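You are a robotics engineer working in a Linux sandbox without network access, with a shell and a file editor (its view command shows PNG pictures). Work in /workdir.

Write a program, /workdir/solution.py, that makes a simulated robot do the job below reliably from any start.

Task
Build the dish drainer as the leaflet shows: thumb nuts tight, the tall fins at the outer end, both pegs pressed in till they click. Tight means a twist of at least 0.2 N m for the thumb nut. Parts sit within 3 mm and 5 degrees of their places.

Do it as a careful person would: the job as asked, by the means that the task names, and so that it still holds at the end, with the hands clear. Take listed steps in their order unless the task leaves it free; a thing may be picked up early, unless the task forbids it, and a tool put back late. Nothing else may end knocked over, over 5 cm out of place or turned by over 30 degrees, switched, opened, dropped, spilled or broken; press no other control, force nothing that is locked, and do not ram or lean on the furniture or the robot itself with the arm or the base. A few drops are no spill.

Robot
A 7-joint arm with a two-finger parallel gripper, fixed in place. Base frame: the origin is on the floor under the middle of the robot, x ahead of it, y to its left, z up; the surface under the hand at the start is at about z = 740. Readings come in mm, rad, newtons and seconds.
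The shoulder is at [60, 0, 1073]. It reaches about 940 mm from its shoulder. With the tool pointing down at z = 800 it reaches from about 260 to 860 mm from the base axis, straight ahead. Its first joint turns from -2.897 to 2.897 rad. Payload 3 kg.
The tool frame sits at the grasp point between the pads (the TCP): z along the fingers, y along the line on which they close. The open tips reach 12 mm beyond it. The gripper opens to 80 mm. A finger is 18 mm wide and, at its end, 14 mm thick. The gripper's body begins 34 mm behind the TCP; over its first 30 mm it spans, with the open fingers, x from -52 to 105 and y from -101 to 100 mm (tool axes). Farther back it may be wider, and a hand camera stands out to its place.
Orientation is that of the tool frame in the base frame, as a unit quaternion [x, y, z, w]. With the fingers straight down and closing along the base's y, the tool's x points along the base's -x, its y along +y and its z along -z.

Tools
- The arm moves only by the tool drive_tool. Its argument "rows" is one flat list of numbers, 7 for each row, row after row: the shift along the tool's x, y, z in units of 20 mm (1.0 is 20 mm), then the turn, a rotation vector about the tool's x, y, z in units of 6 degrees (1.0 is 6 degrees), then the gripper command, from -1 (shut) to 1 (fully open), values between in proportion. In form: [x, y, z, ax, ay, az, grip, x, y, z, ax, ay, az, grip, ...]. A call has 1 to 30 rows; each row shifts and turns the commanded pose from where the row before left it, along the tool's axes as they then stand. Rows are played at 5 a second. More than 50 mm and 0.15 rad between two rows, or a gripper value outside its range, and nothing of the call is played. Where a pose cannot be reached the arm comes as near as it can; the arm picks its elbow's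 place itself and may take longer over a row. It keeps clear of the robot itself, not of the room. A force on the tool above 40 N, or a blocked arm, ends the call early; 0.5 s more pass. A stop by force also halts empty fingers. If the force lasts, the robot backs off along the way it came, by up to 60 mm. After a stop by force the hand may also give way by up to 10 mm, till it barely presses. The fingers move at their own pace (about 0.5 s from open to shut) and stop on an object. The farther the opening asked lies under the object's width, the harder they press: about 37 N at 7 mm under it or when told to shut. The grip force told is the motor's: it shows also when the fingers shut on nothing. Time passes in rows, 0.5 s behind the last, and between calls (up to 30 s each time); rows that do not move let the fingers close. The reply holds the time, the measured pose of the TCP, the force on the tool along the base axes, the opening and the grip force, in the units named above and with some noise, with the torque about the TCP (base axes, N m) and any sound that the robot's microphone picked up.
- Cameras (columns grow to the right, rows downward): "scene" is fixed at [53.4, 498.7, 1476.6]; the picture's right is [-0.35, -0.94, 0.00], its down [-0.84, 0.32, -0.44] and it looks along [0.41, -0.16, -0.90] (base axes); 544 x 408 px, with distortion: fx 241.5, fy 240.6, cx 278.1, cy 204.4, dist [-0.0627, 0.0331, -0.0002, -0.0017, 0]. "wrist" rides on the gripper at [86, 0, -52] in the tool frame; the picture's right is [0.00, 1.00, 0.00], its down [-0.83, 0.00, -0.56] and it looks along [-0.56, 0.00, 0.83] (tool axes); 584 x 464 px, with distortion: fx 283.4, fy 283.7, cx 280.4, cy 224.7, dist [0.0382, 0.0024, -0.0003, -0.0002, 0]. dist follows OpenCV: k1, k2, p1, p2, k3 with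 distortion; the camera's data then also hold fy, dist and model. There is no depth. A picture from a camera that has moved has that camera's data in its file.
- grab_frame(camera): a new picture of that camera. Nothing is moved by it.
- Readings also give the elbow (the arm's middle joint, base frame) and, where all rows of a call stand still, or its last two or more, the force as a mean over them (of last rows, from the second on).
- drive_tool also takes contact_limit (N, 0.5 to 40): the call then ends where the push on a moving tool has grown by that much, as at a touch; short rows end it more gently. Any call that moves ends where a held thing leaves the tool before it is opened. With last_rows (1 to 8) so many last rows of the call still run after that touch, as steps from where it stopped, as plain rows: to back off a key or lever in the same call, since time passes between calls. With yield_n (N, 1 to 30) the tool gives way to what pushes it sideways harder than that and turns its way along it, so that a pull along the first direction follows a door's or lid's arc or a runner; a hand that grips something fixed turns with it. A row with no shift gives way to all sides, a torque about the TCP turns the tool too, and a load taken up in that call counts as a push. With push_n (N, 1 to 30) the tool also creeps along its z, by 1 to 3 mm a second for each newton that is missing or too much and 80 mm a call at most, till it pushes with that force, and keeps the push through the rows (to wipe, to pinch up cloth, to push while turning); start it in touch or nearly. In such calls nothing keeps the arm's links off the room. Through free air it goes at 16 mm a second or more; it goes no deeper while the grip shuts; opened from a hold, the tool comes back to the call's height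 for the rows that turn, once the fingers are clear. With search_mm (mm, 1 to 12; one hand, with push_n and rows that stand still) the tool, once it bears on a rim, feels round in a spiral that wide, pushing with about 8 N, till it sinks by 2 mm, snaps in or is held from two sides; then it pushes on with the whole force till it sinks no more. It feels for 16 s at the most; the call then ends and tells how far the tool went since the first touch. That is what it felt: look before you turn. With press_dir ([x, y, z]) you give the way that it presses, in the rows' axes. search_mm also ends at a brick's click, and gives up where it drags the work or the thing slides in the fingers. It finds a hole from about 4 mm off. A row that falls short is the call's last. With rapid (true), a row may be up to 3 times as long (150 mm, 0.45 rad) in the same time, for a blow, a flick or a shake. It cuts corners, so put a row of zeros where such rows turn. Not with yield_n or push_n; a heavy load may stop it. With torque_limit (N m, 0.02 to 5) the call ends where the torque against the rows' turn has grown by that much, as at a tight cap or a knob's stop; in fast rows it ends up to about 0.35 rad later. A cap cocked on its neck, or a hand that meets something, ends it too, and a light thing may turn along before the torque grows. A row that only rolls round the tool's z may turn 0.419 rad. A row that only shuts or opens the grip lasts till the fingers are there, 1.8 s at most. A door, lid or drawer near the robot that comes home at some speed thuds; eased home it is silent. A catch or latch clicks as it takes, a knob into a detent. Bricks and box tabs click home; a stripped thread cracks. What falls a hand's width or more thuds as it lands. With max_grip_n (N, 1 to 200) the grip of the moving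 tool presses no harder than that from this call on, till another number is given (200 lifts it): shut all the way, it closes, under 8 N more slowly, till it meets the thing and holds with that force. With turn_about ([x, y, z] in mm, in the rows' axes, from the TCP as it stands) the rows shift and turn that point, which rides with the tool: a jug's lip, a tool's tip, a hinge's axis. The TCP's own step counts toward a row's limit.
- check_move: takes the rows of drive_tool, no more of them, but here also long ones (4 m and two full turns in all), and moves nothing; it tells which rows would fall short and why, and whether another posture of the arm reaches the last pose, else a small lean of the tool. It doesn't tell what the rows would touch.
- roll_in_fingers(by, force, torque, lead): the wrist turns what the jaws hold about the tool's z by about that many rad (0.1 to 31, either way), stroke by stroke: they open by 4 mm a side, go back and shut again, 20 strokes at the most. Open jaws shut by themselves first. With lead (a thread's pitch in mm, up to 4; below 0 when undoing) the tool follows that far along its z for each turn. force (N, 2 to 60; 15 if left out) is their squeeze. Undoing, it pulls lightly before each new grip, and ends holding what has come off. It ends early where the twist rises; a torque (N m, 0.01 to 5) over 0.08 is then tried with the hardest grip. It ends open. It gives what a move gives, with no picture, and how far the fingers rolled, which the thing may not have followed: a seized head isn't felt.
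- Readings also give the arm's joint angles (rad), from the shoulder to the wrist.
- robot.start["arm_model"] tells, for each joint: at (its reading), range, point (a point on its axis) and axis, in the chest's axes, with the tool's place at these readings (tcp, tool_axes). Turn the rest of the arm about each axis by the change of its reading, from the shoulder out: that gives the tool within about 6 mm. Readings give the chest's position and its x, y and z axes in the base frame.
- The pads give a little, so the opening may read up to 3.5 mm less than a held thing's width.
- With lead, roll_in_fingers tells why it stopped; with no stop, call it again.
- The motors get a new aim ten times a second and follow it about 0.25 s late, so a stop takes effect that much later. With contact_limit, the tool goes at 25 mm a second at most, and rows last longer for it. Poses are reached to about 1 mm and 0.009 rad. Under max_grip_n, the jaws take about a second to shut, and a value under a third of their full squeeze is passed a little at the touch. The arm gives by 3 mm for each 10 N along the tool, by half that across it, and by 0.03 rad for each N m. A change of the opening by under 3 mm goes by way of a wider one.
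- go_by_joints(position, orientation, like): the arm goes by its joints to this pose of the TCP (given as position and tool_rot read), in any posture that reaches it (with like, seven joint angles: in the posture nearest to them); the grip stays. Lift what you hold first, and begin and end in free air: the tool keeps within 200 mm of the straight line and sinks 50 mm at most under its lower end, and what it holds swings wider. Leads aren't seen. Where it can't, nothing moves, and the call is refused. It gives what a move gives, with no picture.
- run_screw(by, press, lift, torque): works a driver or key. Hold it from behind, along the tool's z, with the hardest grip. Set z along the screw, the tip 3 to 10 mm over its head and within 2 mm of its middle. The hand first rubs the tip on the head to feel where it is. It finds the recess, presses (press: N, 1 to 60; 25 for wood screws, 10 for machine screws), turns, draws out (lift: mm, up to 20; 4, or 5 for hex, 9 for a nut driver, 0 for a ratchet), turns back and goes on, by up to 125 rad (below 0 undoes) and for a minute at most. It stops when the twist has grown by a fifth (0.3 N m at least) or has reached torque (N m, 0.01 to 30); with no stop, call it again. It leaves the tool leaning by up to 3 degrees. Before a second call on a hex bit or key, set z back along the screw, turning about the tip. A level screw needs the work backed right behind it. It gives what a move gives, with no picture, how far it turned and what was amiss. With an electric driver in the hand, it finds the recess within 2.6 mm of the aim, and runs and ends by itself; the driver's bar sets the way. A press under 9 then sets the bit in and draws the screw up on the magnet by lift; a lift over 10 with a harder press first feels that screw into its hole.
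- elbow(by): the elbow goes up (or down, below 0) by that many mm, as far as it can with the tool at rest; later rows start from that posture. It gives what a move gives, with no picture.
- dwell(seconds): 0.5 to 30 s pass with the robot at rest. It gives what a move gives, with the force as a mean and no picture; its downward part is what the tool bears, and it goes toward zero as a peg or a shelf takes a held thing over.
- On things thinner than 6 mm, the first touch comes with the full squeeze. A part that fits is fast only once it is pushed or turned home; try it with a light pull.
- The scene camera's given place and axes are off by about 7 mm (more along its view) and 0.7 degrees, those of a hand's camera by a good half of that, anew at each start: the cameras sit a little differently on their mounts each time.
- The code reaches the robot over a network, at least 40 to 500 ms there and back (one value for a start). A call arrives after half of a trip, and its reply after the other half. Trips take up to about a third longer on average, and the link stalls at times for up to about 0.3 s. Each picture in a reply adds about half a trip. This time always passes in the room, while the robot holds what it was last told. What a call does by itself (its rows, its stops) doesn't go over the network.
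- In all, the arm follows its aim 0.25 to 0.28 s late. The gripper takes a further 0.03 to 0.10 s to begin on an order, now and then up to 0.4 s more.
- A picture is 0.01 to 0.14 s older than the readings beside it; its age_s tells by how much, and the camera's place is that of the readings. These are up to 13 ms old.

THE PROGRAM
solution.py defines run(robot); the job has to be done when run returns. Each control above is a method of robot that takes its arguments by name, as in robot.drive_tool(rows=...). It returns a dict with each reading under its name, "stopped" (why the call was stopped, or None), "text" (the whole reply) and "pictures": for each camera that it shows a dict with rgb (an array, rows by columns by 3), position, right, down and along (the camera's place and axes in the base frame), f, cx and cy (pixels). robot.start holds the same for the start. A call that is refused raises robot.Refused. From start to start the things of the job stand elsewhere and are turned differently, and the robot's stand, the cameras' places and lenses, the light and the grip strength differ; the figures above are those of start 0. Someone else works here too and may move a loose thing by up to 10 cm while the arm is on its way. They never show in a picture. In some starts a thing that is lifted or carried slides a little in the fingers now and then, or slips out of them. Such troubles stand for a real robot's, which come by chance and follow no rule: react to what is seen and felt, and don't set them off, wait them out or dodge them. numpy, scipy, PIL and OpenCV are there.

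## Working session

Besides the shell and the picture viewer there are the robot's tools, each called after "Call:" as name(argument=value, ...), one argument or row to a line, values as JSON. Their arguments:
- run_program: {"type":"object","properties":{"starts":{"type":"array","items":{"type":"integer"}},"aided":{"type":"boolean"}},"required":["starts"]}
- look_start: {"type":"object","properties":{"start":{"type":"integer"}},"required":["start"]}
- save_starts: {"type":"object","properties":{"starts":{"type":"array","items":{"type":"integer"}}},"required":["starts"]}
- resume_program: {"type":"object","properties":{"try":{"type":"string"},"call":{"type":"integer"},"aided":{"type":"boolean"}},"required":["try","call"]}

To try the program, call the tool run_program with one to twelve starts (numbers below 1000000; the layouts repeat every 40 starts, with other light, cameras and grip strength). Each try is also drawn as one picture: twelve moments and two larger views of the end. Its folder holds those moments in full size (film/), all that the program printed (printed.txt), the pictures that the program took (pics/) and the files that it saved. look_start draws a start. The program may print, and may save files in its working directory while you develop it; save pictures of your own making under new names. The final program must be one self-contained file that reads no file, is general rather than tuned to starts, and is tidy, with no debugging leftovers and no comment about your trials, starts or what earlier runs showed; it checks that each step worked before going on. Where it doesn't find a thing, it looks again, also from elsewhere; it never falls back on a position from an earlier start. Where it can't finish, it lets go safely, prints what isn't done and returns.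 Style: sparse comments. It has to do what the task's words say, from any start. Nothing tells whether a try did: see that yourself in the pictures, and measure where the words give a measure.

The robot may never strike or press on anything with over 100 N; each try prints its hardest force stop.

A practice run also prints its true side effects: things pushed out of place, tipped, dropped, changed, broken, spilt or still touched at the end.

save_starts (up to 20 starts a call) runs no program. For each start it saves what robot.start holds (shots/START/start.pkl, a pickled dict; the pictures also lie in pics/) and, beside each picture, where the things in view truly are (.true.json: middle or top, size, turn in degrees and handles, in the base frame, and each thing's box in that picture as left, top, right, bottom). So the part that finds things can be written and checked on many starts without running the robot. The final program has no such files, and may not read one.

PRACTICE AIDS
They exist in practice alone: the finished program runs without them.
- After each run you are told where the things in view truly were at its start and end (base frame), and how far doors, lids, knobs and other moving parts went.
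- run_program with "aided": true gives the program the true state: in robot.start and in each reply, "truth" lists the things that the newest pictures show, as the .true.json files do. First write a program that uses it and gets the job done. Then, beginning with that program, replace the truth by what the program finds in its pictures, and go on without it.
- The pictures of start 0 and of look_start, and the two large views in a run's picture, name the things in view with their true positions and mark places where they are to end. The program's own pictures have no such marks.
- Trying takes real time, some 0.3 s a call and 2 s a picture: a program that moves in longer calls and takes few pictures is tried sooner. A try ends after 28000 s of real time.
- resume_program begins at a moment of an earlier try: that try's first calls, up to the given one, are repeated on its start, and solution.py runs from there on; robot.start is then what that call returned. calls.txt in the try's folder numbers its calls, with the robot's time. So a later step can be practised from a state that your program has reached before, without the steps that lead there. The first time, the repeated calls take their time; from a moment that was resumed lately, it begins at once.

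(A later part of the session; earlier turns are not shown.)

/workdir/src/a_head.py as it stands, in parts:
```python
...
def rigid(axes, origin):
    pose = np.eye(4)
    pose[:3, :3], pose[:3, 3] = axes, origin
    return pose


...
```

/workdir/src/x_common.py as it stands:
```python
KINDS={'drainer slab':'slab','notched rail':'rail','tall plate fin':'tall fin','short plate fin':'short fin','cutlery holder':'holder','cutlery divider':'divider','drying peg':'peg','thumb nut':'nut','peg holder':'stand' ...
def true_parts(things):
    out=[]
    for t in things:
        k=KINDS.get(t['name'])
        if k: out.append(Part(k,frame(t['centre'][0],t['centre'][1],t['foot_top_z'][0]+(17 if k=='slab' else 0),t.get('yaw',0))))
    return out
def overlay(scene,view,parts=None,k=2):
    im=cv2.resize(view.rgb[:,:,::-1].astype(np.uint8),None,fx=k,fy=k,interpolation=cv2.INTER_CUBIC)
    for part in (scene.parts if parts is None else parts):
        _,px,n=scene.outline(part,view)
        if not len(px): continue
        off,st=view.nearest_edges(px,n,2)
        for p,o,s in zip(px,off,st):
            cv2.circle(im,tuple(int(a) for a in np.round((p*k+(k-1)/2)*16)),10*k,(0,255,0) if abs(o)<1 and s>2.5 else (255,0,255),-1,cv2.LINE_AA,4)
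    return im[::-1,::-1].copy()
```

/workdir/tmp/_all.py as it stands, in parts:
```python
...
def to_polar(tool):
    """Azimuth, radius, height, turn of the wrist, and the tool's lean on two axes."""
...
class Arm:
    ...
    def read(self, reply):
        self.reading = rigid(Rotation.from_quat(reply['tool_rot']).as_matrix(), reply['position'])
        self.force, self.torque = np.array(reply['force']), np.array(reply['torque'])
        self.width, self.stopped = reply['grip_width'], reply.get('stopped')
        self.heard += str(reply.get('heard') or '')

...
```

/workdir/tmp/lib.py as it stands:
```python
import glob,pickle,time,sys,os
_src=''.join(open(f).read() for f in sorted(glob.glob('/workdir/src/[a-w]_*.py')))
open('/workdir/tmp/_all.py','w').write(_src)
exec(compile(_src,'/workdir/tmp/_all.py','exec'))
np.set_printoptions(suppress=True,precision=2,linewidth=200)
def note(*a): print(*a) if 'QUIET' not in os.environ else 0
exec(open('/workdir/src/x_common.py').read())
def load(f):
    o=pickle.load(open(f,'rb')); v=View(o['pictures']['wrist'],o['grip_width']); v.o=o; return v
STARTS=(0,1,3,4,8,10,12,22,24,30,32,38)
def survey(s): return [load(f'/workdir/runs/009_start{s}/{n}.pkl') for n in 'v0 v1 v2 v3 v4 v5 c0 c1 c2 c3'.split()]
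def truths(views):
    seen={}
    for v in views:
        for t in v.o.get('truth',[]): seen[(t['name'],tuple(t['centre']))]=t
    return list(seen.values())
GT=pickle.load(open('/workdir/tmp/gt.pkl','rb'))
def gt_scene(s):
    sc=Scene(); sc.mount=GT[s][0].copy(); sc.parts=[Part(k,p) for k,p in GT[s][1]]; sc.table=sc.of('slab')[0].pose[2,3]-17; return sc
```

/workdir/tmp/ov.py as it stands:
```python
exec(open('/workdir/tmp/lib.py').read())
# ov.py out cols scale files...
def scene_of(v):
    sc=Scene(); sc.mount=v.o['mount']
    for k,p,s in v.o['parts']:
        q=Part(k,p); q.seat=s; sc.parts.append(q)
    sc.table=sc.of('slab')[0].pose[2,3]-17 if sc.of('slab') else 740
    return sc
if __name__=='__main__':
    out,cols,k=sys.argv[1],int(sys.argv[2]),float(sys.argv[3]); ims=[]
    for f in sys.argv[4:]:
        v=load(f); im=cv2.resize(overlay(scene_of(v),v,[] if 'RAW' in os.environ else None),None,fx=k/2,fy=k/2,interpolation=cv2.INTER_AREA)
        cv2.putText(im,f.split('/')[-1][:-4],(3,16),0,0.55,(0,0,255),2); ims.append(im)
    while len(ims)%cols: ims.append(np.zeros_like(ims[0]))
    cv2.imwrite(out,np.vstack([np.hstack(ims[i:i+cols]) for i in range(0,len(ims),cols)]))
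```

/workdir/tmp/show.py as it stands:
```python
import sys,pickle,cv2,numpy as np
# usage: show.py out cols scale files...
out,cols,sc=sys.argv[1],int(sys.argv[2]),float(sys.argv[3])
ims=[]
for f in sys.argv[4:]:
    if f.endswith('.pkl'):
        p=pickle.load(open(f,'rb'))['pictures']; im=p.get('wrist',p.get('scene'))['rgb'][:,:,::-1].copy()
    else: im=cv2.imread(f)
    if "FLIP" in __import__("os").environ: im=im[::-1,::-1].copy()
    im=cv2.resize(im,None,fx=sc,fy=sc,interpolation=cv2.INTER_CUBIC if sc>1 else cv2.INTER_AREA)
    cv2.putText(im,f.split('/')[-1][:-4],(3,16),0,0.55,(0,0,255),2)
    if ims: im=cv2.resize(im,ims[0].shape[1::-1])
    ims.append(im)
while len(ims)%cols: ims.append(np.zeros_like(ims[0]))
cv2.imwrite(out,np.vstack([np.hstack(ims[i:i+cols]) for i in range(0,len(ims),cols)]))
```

View /workdir/tmp/v.png

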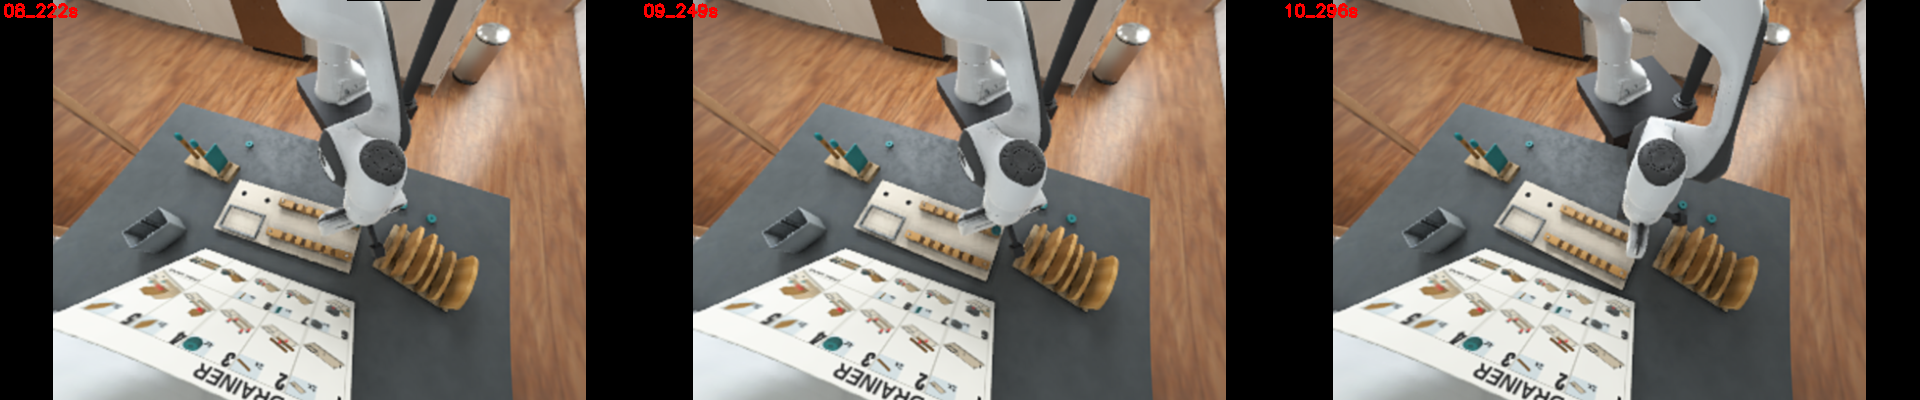

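```bash
cd /workdir && cat > tmp/q3.py <<'E'
exec(open('/workdir/tmp/lib.py').read())
R=[]
for f in glob.glob('/workdir/runs/01[89]*/p0*.pkl'):
    o=pickle.load(open(f,'rb')); t=rigid(Rotation.from_quat(o['tool_rot']).as_matrix(),o['position']); p=to_polar(t)
    if norm(p[4:])<2: R.append([p[3],p[1],o['joint angles'][2],o['joint angles'][6]])
R=np.array(R)
for a in range(-120,200,20):
    m=(R[:,0]>=a)&(R[:,0]<a+20)
    if m.any(): print(a,m.sum(),'j3',np.percentile(R[m,2],[0,50,100]),'j7',np.percentile(R[m,3],[0,100]))
E
python3 tmp/q3.py; for s in 46 49 55; do grep -B6 -A8 LOST runs/019_start$s/log.txt | cut -c1-130|head -15; done
```

```text
-80 10 j3 [-0.53 -0.08  0.16] j7 [0.9  1.21]
-60 26 j3 [-0.71 -0.24  0.16] j7 [0.53 1.04]
-40 23 j3 [-0.5  -0.28  0.43] j7 [0.28 0.67]
-20 54 j3 [-0.6  -0.24  0.52] j7 [-0.15  0.53]
0 62 j3 [-0.81 -0.34  0.58] j7 [-0.66  0.13]
20 49 j3 [-0.69  0.    0.93] j7 [-0.71 -0.24]
40 9 j3 [-0.61 -0.08  0.72] j7 [-1.05 -0.57]
60 31 j3 [-0.61  0.13  0.56] j7 [-1.42 -0.92]
80 44 j3 [-0.21  0.14  0.55] j7 [-1.67 -1.17]
100 33 j3 [-0.61  0.17  0.7 ] j7 [-2.32 -1.48]
120 11 j3 [-0.14  0.29  0.7 ] j7 [-2.48 -1.74]
140 11 j3 [-0.45  0.17  0.74] j7 [-2.78 -2.09]
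160 17 j3 [-0.26  0.13  0.78] j7 [-3.19 -2.43]
180 40 j3 [-0.52  0.15  0.9 ] j7 [-3.64 -2.78]
 778   sits short fin [-1.4  0.4  0.5  0.   0.6 -0. ] 0.87
 778 pick short fin [223.8 750.8 779.4] grip [  0.   0.  62.  -0.  -0. -90.] turn -43
 783   [p0435]
 783   seen 1.00 [ 0.5  1.4  0.   0.  -0.   0.3]
 788   width 8.8 [-0.2 -0.7  0.2] [ 0.4 -0.2 -0.1 -0.1 -0.   0.2] None
 790   end [ -2.   0.   3.  11.   0. 180.] [ 6. 11.]
 792   LOST [221.7 748.9 871.5] stopped in row 2: the held thing left the tool; the commanded pose is now the measured one 
 792   SETBACK the short fin slipped out of the fingers
 794   [p0443]
 798   [p0445]
 801   [p0447]
 804   [p0449]
 809   [p0451]
 812   [p0453]
 816   [p0455]
  40   found nut [698.1 -29.5 748.1] 0.95
  40 pick rail [296.6 344.3 751.3] grip [ 0.  0. 16.  0. -0.  0.] turn 68
  73   [p0022]
  73   seen 0.99 [ 0.2 -0.2  0.  -0.  -0.  -0.1]
  79   width 19.7 [0.8 0.  0.1] [-0.6  0.2 -0.8  0.1  0.  -0.3] None
  82   end [  0.   0.   0.   0.   0. 180.] [ 4. 27.]
  84   LOST [401.8 343.9 894.2] stopped in row 7: the held thing left the tool; the commanded pose is now the measured one 
  84   SETBACK the rail slipped out of the fingers
  89   [p0030]
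  92   [p0032]
  96   [p0034]
  96   found rail [328.7 429.4 751.3] 0.43
  96 pick rail [555.2 130.8 751.4] grip [  0.   0.  16.   0.  -0. 180.] turn -65
 104   [p0036]
 104   seen 0.99 [ 0.   0.1  0.1  0.   0.  -0. ]
  90   slab [ 0.1  0.  -0. ] 0.99 134
  90   sits rail [ 0.1 -0.1 -0.4  0.   0.1 -0.2] 0.97
  90 pick rail [517.2  95.4 752. ] grip [  0.   0.  16.   0.  -0. 180.] turn -44
  97   [p0037]
  97   seen 0.97 [ 0.1  0.3  0.1  0.   0.  -0. ]
 102   width 19.6 [ 0.2 -0.6 -0.4] [ 1.2  0.1 -0.1 -0.1 -0.1  0. ] None
 104   LOST [515.8  95.9 784.5] None 
 104   SETBACK the rail slipped out of the fingers
 106   [p0043]
 109   [p0045]
 112   [p0047]
 112   found rail [504.9  74.9 751.8] 0.53
 112 pick rail [504.9  74.9 751.8] grip [  0.   0.  16.   0.  -0. 180.] turn -41
 118   [p0049]
 118   seen 0.44 [ 1.  -0.9 -0.   0.  -0.  -0.6]
```

```bash
cd /workdir && FLIP=1 python3 tmp/show.py tmp/v.png 3 0.9 runs/019_start46/p04{43,45,47}.pkl runs/019_start49/p00{32,53}.pkl runs/019_start55/p0049.pkl; python3 - <<'E'
import pickle
for f,k in(('46/p0445','short'),('49/p0032','rail'),('55/p0049','rail')):
    o=pickle.load(open(f'/workdir/runs/019_start{f}.pkl','rb'))
    print([(t['centre'],t['size'],t['yaw'],t['tilt'],t['foot_top_z']) for t in o['truth'] if k in t['name']])
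E
grep -A12 'pick peg' runs/019_start47/log.txt | tail -13| cut -c1-120; grep -n -B3 -A12 'GONE' runs/018_start42/log.txt | cut -c1-100 | sed -n 3,12p
```

```text
[([262.0, 749.0, 765.0], [10.0, 132.0, 62.0], -145.0, 93, [739.0, 792.0]), ([421.0, 468.0, 790.0], [10.0, 132.0, 62.0], -48.0, 0, [759.0, 821.0]), ([299.0, 638.0, 779.0], [10.0, 132.0, 62.0], -55.0, 0, [748.0, 810.0])]
[([355.0, 384.0, 754.0], [228.0, 20.0, 22.0], -59.0, 94, [740.0, 769.0]), ([554.0, 131.0, 751.0], [228.0, 20.0, 22.0], -50.0, 0, [740.0, 762.0])]
[([624.0, 384.0, 768.0], [228.0, 20.0, 22.0], 135.0, 0, [757.0, 779.0]), ([505.0, 74.0, 750.0], [228.0, 20.0, 22.0], -32.0, 90, [740.0, 760.0])]
 870 pick peg [650.5 168.8 808.9] grip [  0.   0. 112.   0.  -0.  30.] turn 14
 874   [p0513]
 874   seen 0.78 [ 0.2  0.5 -0.   0.   0.   0. ]
 878   width 15.9 [-0.1 -0.5 -0.2] [ 1.6  0.3 -0.6 -0.2  0.1  0.2] None
 881   end [  0.   0.   0.   0.   0. -75.] [28. 30.]
 886   [p0520]
 886   in hand 0.94 [ 0.1 -0.1  0.1  0.3 -0.1  0. ]
 886   in hand 0.94 [-1.2 -0.1  1.2  0.3  0.3  0. ]
 886   slab [-0.2  0.   0. ] 1.00 72
 891   down False [ 1.   0.4 11.9] [0.5 0.4 0.9] stopped in row 6: the force on
 893   down False [ 0.1 -0.  11.6] [ 0.4 -0.6  1.3] stopped in row 4: the force on
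 910   down True [0.8 2.6 9.7] [-2.4  0.2  8. ] 
 914   [p0529]
25-  69   [p0022]
26:  69   GONE nut [ 52.4 543.  748.3]
27-  69   SETBACK something has been moved
28-  74   [p0024]
29-  78   [p0026]
30-  80   [p0028]
31-  80   found nut [ 52.2 543.3 748.3] 0.97
32-  80 pick rail [109.6 391.5 751.4] grip [ 0.  0. 16.  0. -0.  0.] turn 68
33-  84   [p0030]
34-  84   seen 0.99 [ 0.   0.1  0.  -0.  -0.  -0. ]
```

View /workdir/tmp/v.png

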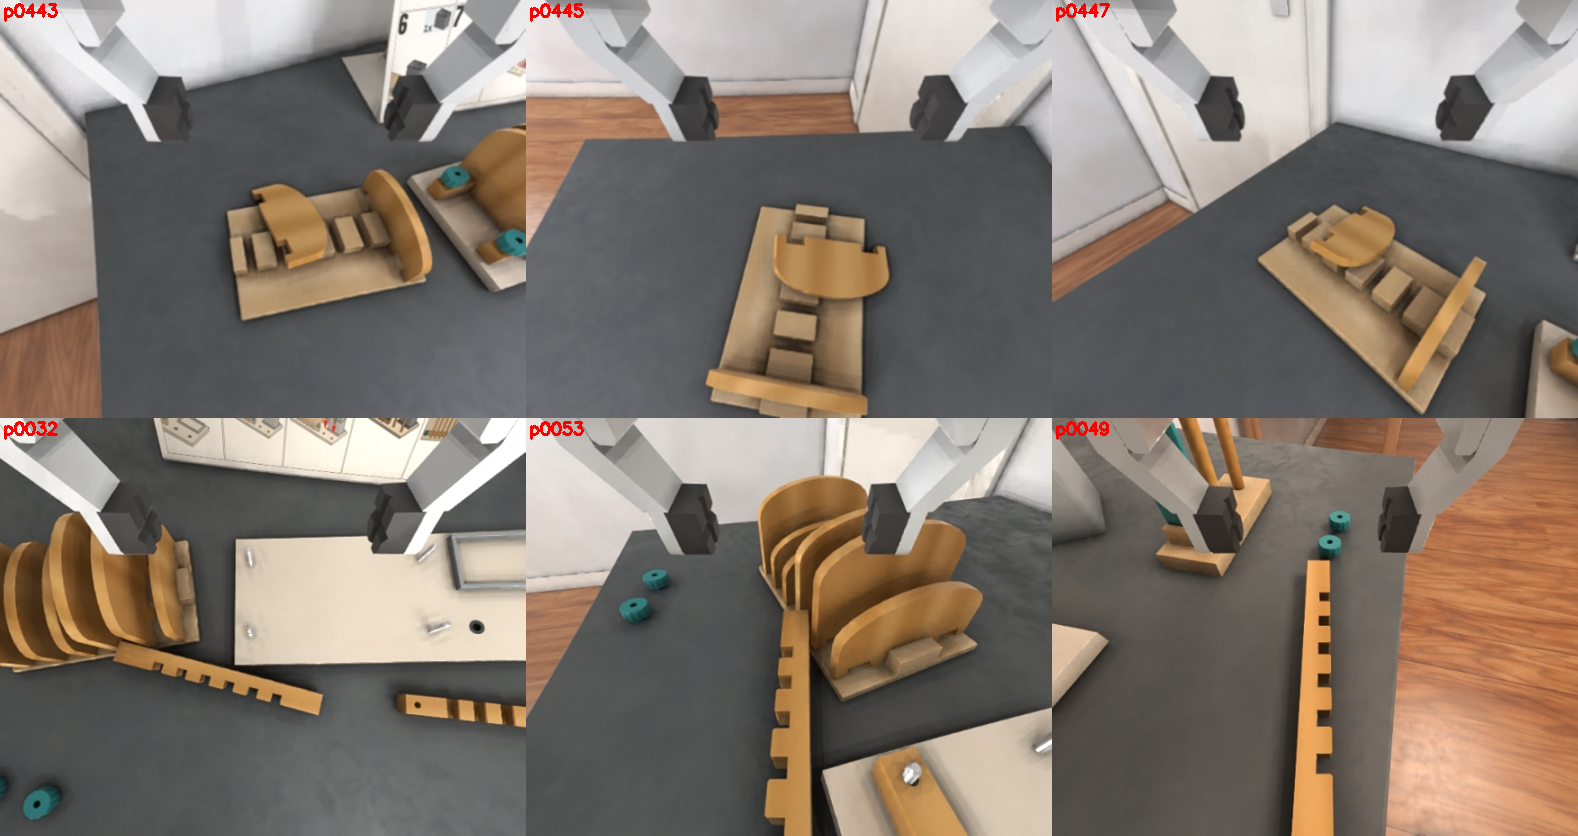

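```bash
cd /workdir && python3 tmp/ov.py tmp/v.png 2 1.35 runs/019_start47/p05{20,38}.pkl; grep -A22 p0529 runs/019_start47/log.txt | cut -c1-110; grep -h -A9 'pick peg' runs/01[89]*/log.txt | grep down | cut -c1-50 | paste - - -; python3 - <<'E'
import pickle,numpy as np
for f in ('0520','0529','0538','0558'):
    o=pickle.load(open(f'/workdir/runs/019_start47/p{f}.pkl','rb'))
    print([(t['centre'],t['yaw'],t['tilt']) for t in o['truth'] if 'drying' in t['name'] or 'slab' in t['name']], (o['parts'][o['held']][1]@[0,0,62,1]).round(1),(o['parts'][0][1][:3,3]).round(1))
E
```

```text
 914   [p0529]
 914   in hand 0.84 [ 0.4  0.1  0.1 -0.2  1.5  0. ]
 914   in hand 0.92 [ 0.3  0.1 -2.1 -0.2  2.6 -0. ]
 914   slab [ 0.1 -0.1  0. ] 1.00 69
 918   down False [-0.1  0.8  9.5] [ 0.  -0.4  0.4] stopped in row 6: the force on
 920   down False [0.8 0.2 9.6] [ 0.  -0.4  0.7] stopped in row 3: the force on
 937   down True [2.9 2.1 8.1] [-1.1  1.8  6. ] 
 940   [p0538]
 940   in hand 0.84 [ 0.3  0.   0.1 -0.1  1.1  0. ]
 940   in hand 0.90 [-2.6  0.  -1.8 -0.1  3.4 -0. ]
 940   slab [-0.1  0.4  0. ] 1.00 69
 946   down False [ 0.9 -0.2  8.4] [-0.6 -0.4  0.8] stopped in row 7: the force on
 947   down False [ 0.1 -0.2  8.3] [-0.6  0.   0.5] stopped in row 3: the force on
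 964   down True [2.4 1.9 6. ] [-2.3  1.   8.3] 
 965   press 9.0 
 966   press 11.5 
 967   press 12.3 
 968   press 17.8 
 969   press 18.0 
 970   press 20.3 
 971   press 22.3 
 972   press 24.8 
 973   press 25.5 
1089   down False [0.8 0.8 5.4] [-0.4 -0.4 -0.2] s	1124   down False [-0.9 -0.2  5.3] [ 0.6  0.7 -0.7	 928   down False [0.1 0.1 5.4] [ 0.3 -1.  -0.6] s
 962   down False [ 0.4 -0.3  4.6] [ 1.2  0.  -0.9	 975   down False [ 0.7  0.6 10.9] [ 0.4 -0.2 -0.4	1012   down False [ 0.2 -0.1  6. ] [ 0.3  0.3 -1.2
 858   down False [0.4 0.3 5.5] [0.2 0.5 0.7] stop	 891   down False [ 1.   0.4 11.9] [0.5 0.4 0.9] s	 932   down False [0.5 0.2 5.2] [ 1.4  0.7 -1.8] s
 966   down False [ 0.3 -0.1 11.6] [-0.9  0.7  0.4	 950   down False [ 0.8 -0.5  5.8] [-0.6  0.4 -0.5	 982   down False [-0.6  0.2  5. ] [ 0.2 -0.5 -0.8
 886   down False [-0.6  0.6 11. ] [ 0.7 -0.2  0.4	 919   down False [ 0.7  0.5 10.8] [ 0.8  0.2 -0.3	
[([369.0, 382.0, 765.0], 136.0, 0), ([284.0, 522.0, 843.0], -173.0, 0), ([338.0, 472.0, 808.0], 172.0, 1)] [283.3 523.7 843.5   1. ] [368.3 383.2 757.7]
[([369.0, 382.0, 765.0], 136.0, 0), ([285.0, 520.0, 847.0], -169.0, 3), ([338.0, 472.0, 808.0], 172.0, 1)] [284.6 523.9 845.9   1. ] [368.4 383.  757.7]
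[([369.0, 382.0, 765.0], 136.0, 0), ([285.0, 519.0, 846.0], -169.0, 3), ([338.0, 472.0, 808.0], 172.0, 1)] [283.8 521.8 842.8   1. ] [368.4 383.1 757.7]
[([369.0, 382.0, 765.0], 136.0, 0), ([285.0, 520.0, 852.0], -169.0, 3), ([338.0, 472.0, 808.0], 172.0, 0)] [284.6 523.6 846.2   1. ] [368.2 382.8 757.7]
```

View /workdir/tmp/v.png

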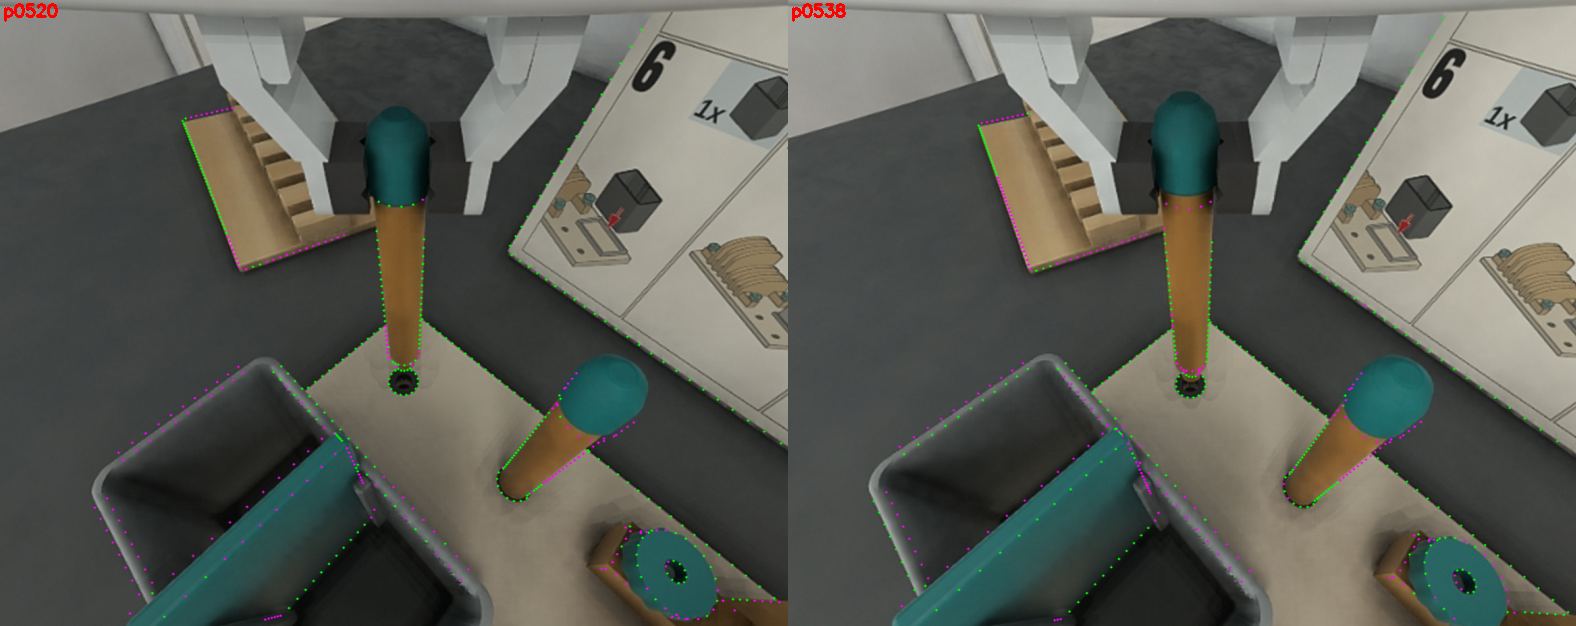

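```bash
cd /workdir; ls; wc -l src/*; cat build.py; cat src/a_head.py src/b_shapes.py
```

```text
build.py
pics
runs
shots
solution.py
src
start0
tmp
   92 src/a_head.py
  244 src/b_shapes.py
   81 src/c_view.py
  160 src/d_scene.py
  235 src/e_find.py
  118 src/f_arm.py
  132 src/g_plan.py
  400 src/h_job.py
   16 src/x_common.py
   31 src/y_dev.py
 1509 total
import sys,glob,re
# build.py -> final; build.py dev [tail.py] -> with logging
src=''.join(open(f).read() for f in sorted(glob.glob('/workdir/src/[a-w]_*.py')))
if len(sys.argv)>1:
    src+=open('/workdir/src/x_common.py').read()+open('/workdir/src/y_dev.py').read()
    if len(sys.argv)>2: src+=open(sys.argv[2]).read()
else: src=''.join(l for l in src.splitlines(True) if '#dbg' not in l)
open('/workdir/solution.py','w').write(src.rstrip()+'\n')
compile(src,'solution.py','exec')
"""Builds the dish drainer.

Every part has a small 3D model. The models are fitted to the edges in wrist pictures, and they
tell the planner where the hand has room. Lengths are in mm, angles in degrees, poses are 4x4.
"""
import itertools

import cv2
import numpy as np
from numpy.linalg import inv, norm
from scipy.spatial import cKDTree
from scipy.spatial.transform import Rotation

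UP = np.array([0.0, 0.0, 1.0])
SHOULDER = np.array([60.0, 0.0, 1073.0])
TABLE = 740.0
SLAB_THICKNESS = 17.0
RAIL_HEIGHT = 22.0
RAIL_MIDDLE = -72.0
RAIL_SIDES = (-45.0, 45.0)
HOLES = (-104.0, 104.0)
NOTCHES = [27.0 * (i - 2.5) for i in range(6)]
STUDS = [(RAIL_MIDDLE + x, y) for x in HOLES for y in RAIL_SIDES]
STUD_HEIGHT = 33.0
SOCKETS = [(85.0, -42.0), (160.0, -42.0)]
FRAME = (124.8, 38.2)
RACK_SLOTS = [34.0 * (i - 2.5) for i in range(6)]
FIN_HEIGHTS = {'tall fin': 95.0, 'short fin': 62.0}
STOCK = {'rail': 2, 'nut': 4, 'tall fin': 3, 'short fin': 3, 'holder': 1, 'divider': 1, 'peg': 2,
         'rack': 1, 'stand': 1}


class Failed(Exception):
    """The job cannot go on."""


class Setback(Exception):
    """A step went wrong and may be tried again."""


def frame(x=0.0, y=0.0, z=0.0, yaw=0.0, pitch=0.0, roll=0.0):
    turn = Rotation.from_euler('xyz', [roll, pitch, yaw], degrees=True)
    return rigid(turn.as_matrix(), (x, y, z))


def rigid(axes, origin):
    pose = np.eye(4)
    pose[:3, :3], pose[:3, 3] = axes, origin
    return pose


def twist(six):
    return rigid(Rotation.from_rotvec(six[3:], degrees=True).as_matrix(), six[:3])


def untwist(pose):
    return np.r_[pose[:3, 3], Rotation.from_matrix(pose[:3, :3]).as_rotvec(degrees=True)]


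def carry(pose, points):
    return np.asarray(points, float) @ pose[:3, :3].T + pose[:3, 3]


def shifted(pose, by):
    return rigid(pose[:3, :3], pose[:3, 3] + by)


def heading(vector):
    return np.degrees(np.arctan2(vector[1], vector[0]))


def angle(a, b):
    return np.degrees(np.arctan2(norm(np.cross(a, b)), a @ b))


def spaced(low, high, step):
    return np.linspace(low, high, max(1, int(np.ceil(abs(high - low) / step))) + 1)


def ring(x, y, radius, count):
    turn = np.arange(count) * 2 * np.pi / count
    return np.c_[x + radius * np.cos(turn), y + radius * np.sin(turn)]


def oblong(x0, x1, y0, y1):
    return np.array([(x0, y0), (x1, y0), (x1, y1), (x0, y1)], float)


HAND_DOWN = frame(pitch=180)
CAMERA_MOUNT = rigid(frame(pitch=-34.2, yaw=0)[:3, :3] @ frame(yaw=90)[:3, :3], (86.4, 0.0, -52.0))


class Shape:
    """Edges to look for, convex solids that hide things, and coloured points on the surface."""

    def __init__(self, colour, step=4.0):
        self.colour, self.step = colour, step
        self.points, self.tangents, self.skin = (np.zeros((0, 3)) for _ in range(3))
        self.paint = np.zeros(0, object)
        self.rods, self.arches, self.solids = [], [], []

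    def line(self, a, b, step=None):
        a, b = np.array(a, float), np.array(b, float)
        length = norm(b - a)
        count, spare = max(1, round(length / (step or self.step))), min(1.0, length / 3)
        along = spare + (length - 2 * spare) * (np.arange(count) + 0.5) / count
        self.points = np.vstack([self.points, a + np.outer(along / length, b - a)])
        self.tangents = np.vstack([self.tangents, np.tile((b - a) / length, (count, 1))])

    def loop(self, corners, z):
        for a, b in zip(corners, np.roll(corners, 1, 0)):
            self.line((*a, z), (*b, z))

    def circle(self, x, y, z, radius, count):
        self.loop(ring(x, y, radius / np.cos(np.pi / count), count), z)

    def prism(self, corners, z0, z1, colour=None, pose=np.eye(4), step=5.0):
        sides = np.roll(corners, -1, 0) - corners
        normals = np.c_[sides[:, 1], -sides[:, 0]] / norm(sides, axis=1)[:, None]
        limits = (normals * corners).sum(1)
        planes = np.r_[np.c_[normals, 0 * limits, -limits], [[0, 0, 1, -z1], [0, 0, -1, z0]]]
        self.solids.append(planes @ inv(pose))
        rim = np.vstack([a + np.outer(spaced(0, norm(d), step)[:-1] / norm(d), d)
                         for a, d in zip(corners, sides)])
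        spans = [spaced(low, high, step) for low, high in zip(corners.min(0), corners.max(0))]
        grid = np.array(list(itertools.product(*spans)))
        grid = grid[(grid @ normals.T - limits).max(1) < -1]
        layers = [(rim, z) for z in spaced(z0, z1, step)] + [(grid, z0), (grid, z1)]
        skin = np.vstack([np.c_[flat, np.full(len(flat), z)] for flat, z in layers])
        self.skin = np.vstack([self.skin, carry(pose, skin)])
        self.paint = np.r_[self.paint, [colour or self.colour] * len(skin)]
        self.low, self.high = self.skin.min(0), self.skin.max(0)

    def block(self, x0, x1, y0, y1, z0, z1, colour=None):
        self.prism(oblong(x0, x1, y0, y1), z0, z1, colour)
        self.loop(oblong(x0, x1, y0, y1), z1)

    def rod(self, x, y, radius, z0, z1, colour=None, bare=(0.0, 0.0)):
        self.prism(ring(x, y, radius - 0.1, 10), z0, z1, colour)
        self.rods.append((x, y, radius, spaced(z0 + bare[0], z1 - bare[1], self.step)))

    def edges(self, eye):
        """Edge points and their directions, with the outlines of rounded faces as seen from the eye."""
        points, tangents = [self.points], [self.tangents]
        for x, y, radius, heights in self.rods:
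            toward = eye[:2] - (x, y)
            half = np.arccos(min(1.0, radius / (norm(toward) + 1e-9)))
            for side in np.arctan2(toward[1], toward[0]) + np.array([-half, half]):
                points.append([(x + radius * np.cos(side), y + radius * np.sin(side), z)
                               for z in heights])
                tangents.append(np.tile(UP, (len(heights), 1)))
        for arch in self.arches:
            rays = (arch - eye[1:]) @ (1, 1j)
            bearing = np.angle(rays / rays.mean())
            for end in {bearing.argmin(), bearing.argmax()} - {0, len(arch) - 1}:
                points.append([(x, *arch[end]) for x in np.linspace(-4, 4, 7)])
                tangents.append(np.tile((1, 0, 0), (7, 1)))
        return np.vstack(points), np.vstack(tangents)

    def hides(self, points, eye, grow):
        rays, middle = eye - points, (self.low + self.high) / 2
        along = np.clip(((middle - points) * rays).sum(1) / (rays * rays).sum(1), 0, 1)
        miss = norm(points + along[:, None] * rays - middle, axis=1)
        near = np.flatnonzero(miss < norm(self.high - middle) + 3)
        hidden = np.zeros(len(points), bool)
        for planes in self.solids if len(near) else []:
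            rate = rays[near] @ planes[:, :3].T
            rate[rate == 0] = 1e-9
            cut = (grow - planes[:, 3] - points[near] @ planes[:, :3].T) / rate
            enter = np.where(rate < 0, cut, 0).max(1)
            hidden[near] |= np.maximum(enter, 0) < np.minimum(np.where(rate > 0, cut, 1).min(1), 1)
        return hidden


def slab_shape():
    shape = Shape('pale', 5.0)
    shape.block(-195, 195, -80, 80, -SLAB_THICKNESS, 0)
    for x, y in STUDS:
        shape.rod(x, y, 3.0, 0, STUD_HEIGHT, 'any', bare=(6, 4))
    for x, y in SOCKETS:
        shape.circle(x, y, 0, 8.2, 16)
    x, y = FRAME
    for a, b in ((51, 30), (55.8, 34.8)):
        shape.loop(oblong(x - a, x + a, y - b, y + b), 9)
    for side in (-1, 1):
        shape.prism(oblong(-2.4, 2.4, -34.8, 34.8) + (x + 53.4 * side, y), 0, 9, 'grey')
        shape.prism(oblong(-51, 51, -2.4, 2.4) + (x, y + 32.4 * side), 0, 9, 'grey')
    return shape


def rail_shape():
    shape = Shape('wood')
    floor = 12.2
    cuts = [-115.5] + [x + side for x in NOTCHES for side in (-5.5, 5.5)] + [115.5]
    shape.prism(oblong(-115.5, 115.5, -10, 10), 0, floor)
    shape.loop(oblong(-115.5, 115.5, -10, 10), 0)
    for x0, x1 in zip(cuts[::2], cuts[1::2]):
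        shape.block(x0, x1, -10, 10, floor, RAIL_HEIGHT)
    for y in (-10, 10):
        for x0, x1 in zip(cuts[1::2], cuts[2::2]):
            shape.line((x0, y, floor), (x1, y, floor))
        for x in cuts:
            shape.line((x, y, floor), (x, y, RAIL_HEIGHT))
    for x in HOLES:
        shape.circle(x, 0, RAIL_HEIGHT, 3.2, 10)
    return shape


def nut_shape():
    shape = Shape('teal')
    shape.circle(0, 0, 15.8, 12.2, 24)
    shape.circle(0, 0, 15.8, 3.1, 10)
    shape.rod(0, 0, 12.3, 4, 15.8, bare=(2, 2))
    shape.prism(ring(0, 0, 9, 10), 0, 4)
    return shape


def fin_shape(height):
    shape = Shape('wood')
    arch = ring(0, 0, 1, 192)[:97] * (66, 30) + (0, height - 30)
    foot = [(-66, 0)] + [(y + dy, z) for y in RAIL_SIDES for dy, z in
                         ((-10.8, 0), (-10.8, 10.6), (10.8, 10.6), (10.8, 0))] + [(66, 0)]
    outline = np.vstack([arch[::4], foot])
    for x in (-5, 5):
        for a, b in zip(outline, np.roll(outline, 1, 0)):
            shape.line((x, *a), (x, *b))
    for y in (-66, 66):
        shape.line((-5, y, 0), (5, y, 0), step=1.2)
    shape.arches.append(arch)
    shape.prism(np.vstack([arch[::8], (-66, 10.6), (66, 10.6)]), -5, 5, pose=frame(yaw=90, roll=90))
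    for y0, y1 in ((-66, -55.8), (-34.2, 34.2), (55.8, 66)):
        shape.prism(oblong(-5, 5, y0, y1), 0, 10.6)
    return shape


def holder_shape():
    shape = Shape('grey')
    for side in (-1, 1):
        for inset, z in ((0, 82), (3, 82), (0, 0)):
            shape.line((-43, side * (29 - inset), z), (43, side * (29 - inset), z))
            shape.line((side * (50 - inset), -22, z), (side * (50 - inset), 22, z))
        shape.prism(oblong(-47, 47, -1.5, 1.5) + (0, side * 27.5), 0, 82)
        shape.prism(oblong(-1.5, 1.5, -26, 26) + (side * 48.5, 0), 0, 82)
    return shape


def divider_shape():
    shape = Shape('teal')
    corners = oblong(-2.5, 2.5, -25, 25)
    shape.prism(corners, 0, 102)
    for z in (0, 102):
        for side in (-1, 1):
            shape.line((2.5 * side, -25, z), (2.5 * side, 25, z))
            shape.line((-2.5, 25 * side, z), (2.5, 25 * side, z), step=1.0)
    for corner in corners:
        shape.line((*corner, 0), (*corner, 102))
    return shape


def peg_shape():
    shape = Shape('wood')
    shape.prism(ring(0, 0, 4.1, 10), 0, 12, 'any')
    shape.rod(0, 0, 7.5, 12, 104.4, bare=(4, 4))
    shape.rod(0, 0, 8.47, 104.4, 119, 'teal', bare=(2, 3))
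    shape.prism(ring(0, 0, 3.5, 10), 119, 124.2, 'teal')
    for z, radius in ((0, 4.2), (12, 7.5), (104.4, 8.47)):
        shape.circle(0, 0, z, radius, 16)
    return shape


def rack_shape():
    shape = Shape('wood', 5.0)
    shape.block(-110, 110, -68, 68, 0, 8)
    for x in np.arange(-3, 4) * 34.0:
        shape.prism(oblong(max(x - 11, -110), min(x + 11, 110), -20, 20), 8, 24)
    return shape


def stand_shape():
    shape = Shape('wood', 5.0)
    shape.block(-85, 85, -32, 32, 0, 18)
    for x in (-63, -49):
        shape.prism(oblong(x - 3.5, x + 3.5, -25, 25), 18, 36)
    return shape


LEAFLET = frame(z=4, pitch=30)


def leaflet_shape():
    shape = Shape('pale', 8.0)
    corners = carry(LEAFLET, [(0, -211, 0), (0, 211, 0), (0, 211, 302), (0, -211, 302)])
    for a, b in zip(corners, np.roll(corners, 1, 0)):
        shape.line(a, b)
    shape.prism(oblong(0, 4, -211, 211), 0, 302, pose=LEAFLET, step=9.0)
    return shape


SHAPES = {'slab': slab_shape(), 'rail': rail_shape(), 'nut': nut_shape(),
          'holder': holder_shape(), 'divider': divider_shape(), 'peg': peg_shape(),
          'rack': rack_shape(), 'stand': stand_shape(), 'leaflet': leaflet_shape(),
          **{kind: fin_shape(height) for kind, height in FIN_HEIGHTS.items()}}


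FLARE = 0.48


def finger_shape(width):
    """Both fingers in the tool frame: straight tips, flaring out further back."""
    shape = Shape('any')
    for yaw in (0, 180):
        pose = frame(yaw=yaw) @ frame(y=width / 2, yaw=90, roll=90)
        shape.prism(oblong(0, 15, -7, 12), -10, 10, pose=pose, step=30)
        shape.prism(np.array([(8, -50), (35, -50), (15, -7), (3, -7)]), -11, 11, pose=pose, step=30)
    return shape


BODY_BOXES = np.array([[(-24, -101, -50), (24, 101, -34)], [(-32, -102, -105), (32, 102, -50)],
                       [(70, -22, -85), (113, 22, -44)], [(30, -22, -115), (95, 22, -70)],
                       [(-56, -22, -105), (-30, 22, -49)], [(-56, -56, -260), (56, 56, -100)]])


class Part:
    def __init__(self, kind, pose):
        self.kind, self.shape, self.pose = kind, SHAPES[kind], pose
        self.seat = None

    @property
    def middle(self):
        return carry(self.pose, (self.shape.low + self.shape.high) / 2)

    @property
    def skin(self):
        return carry(self.pose, self.shape.skin)
```

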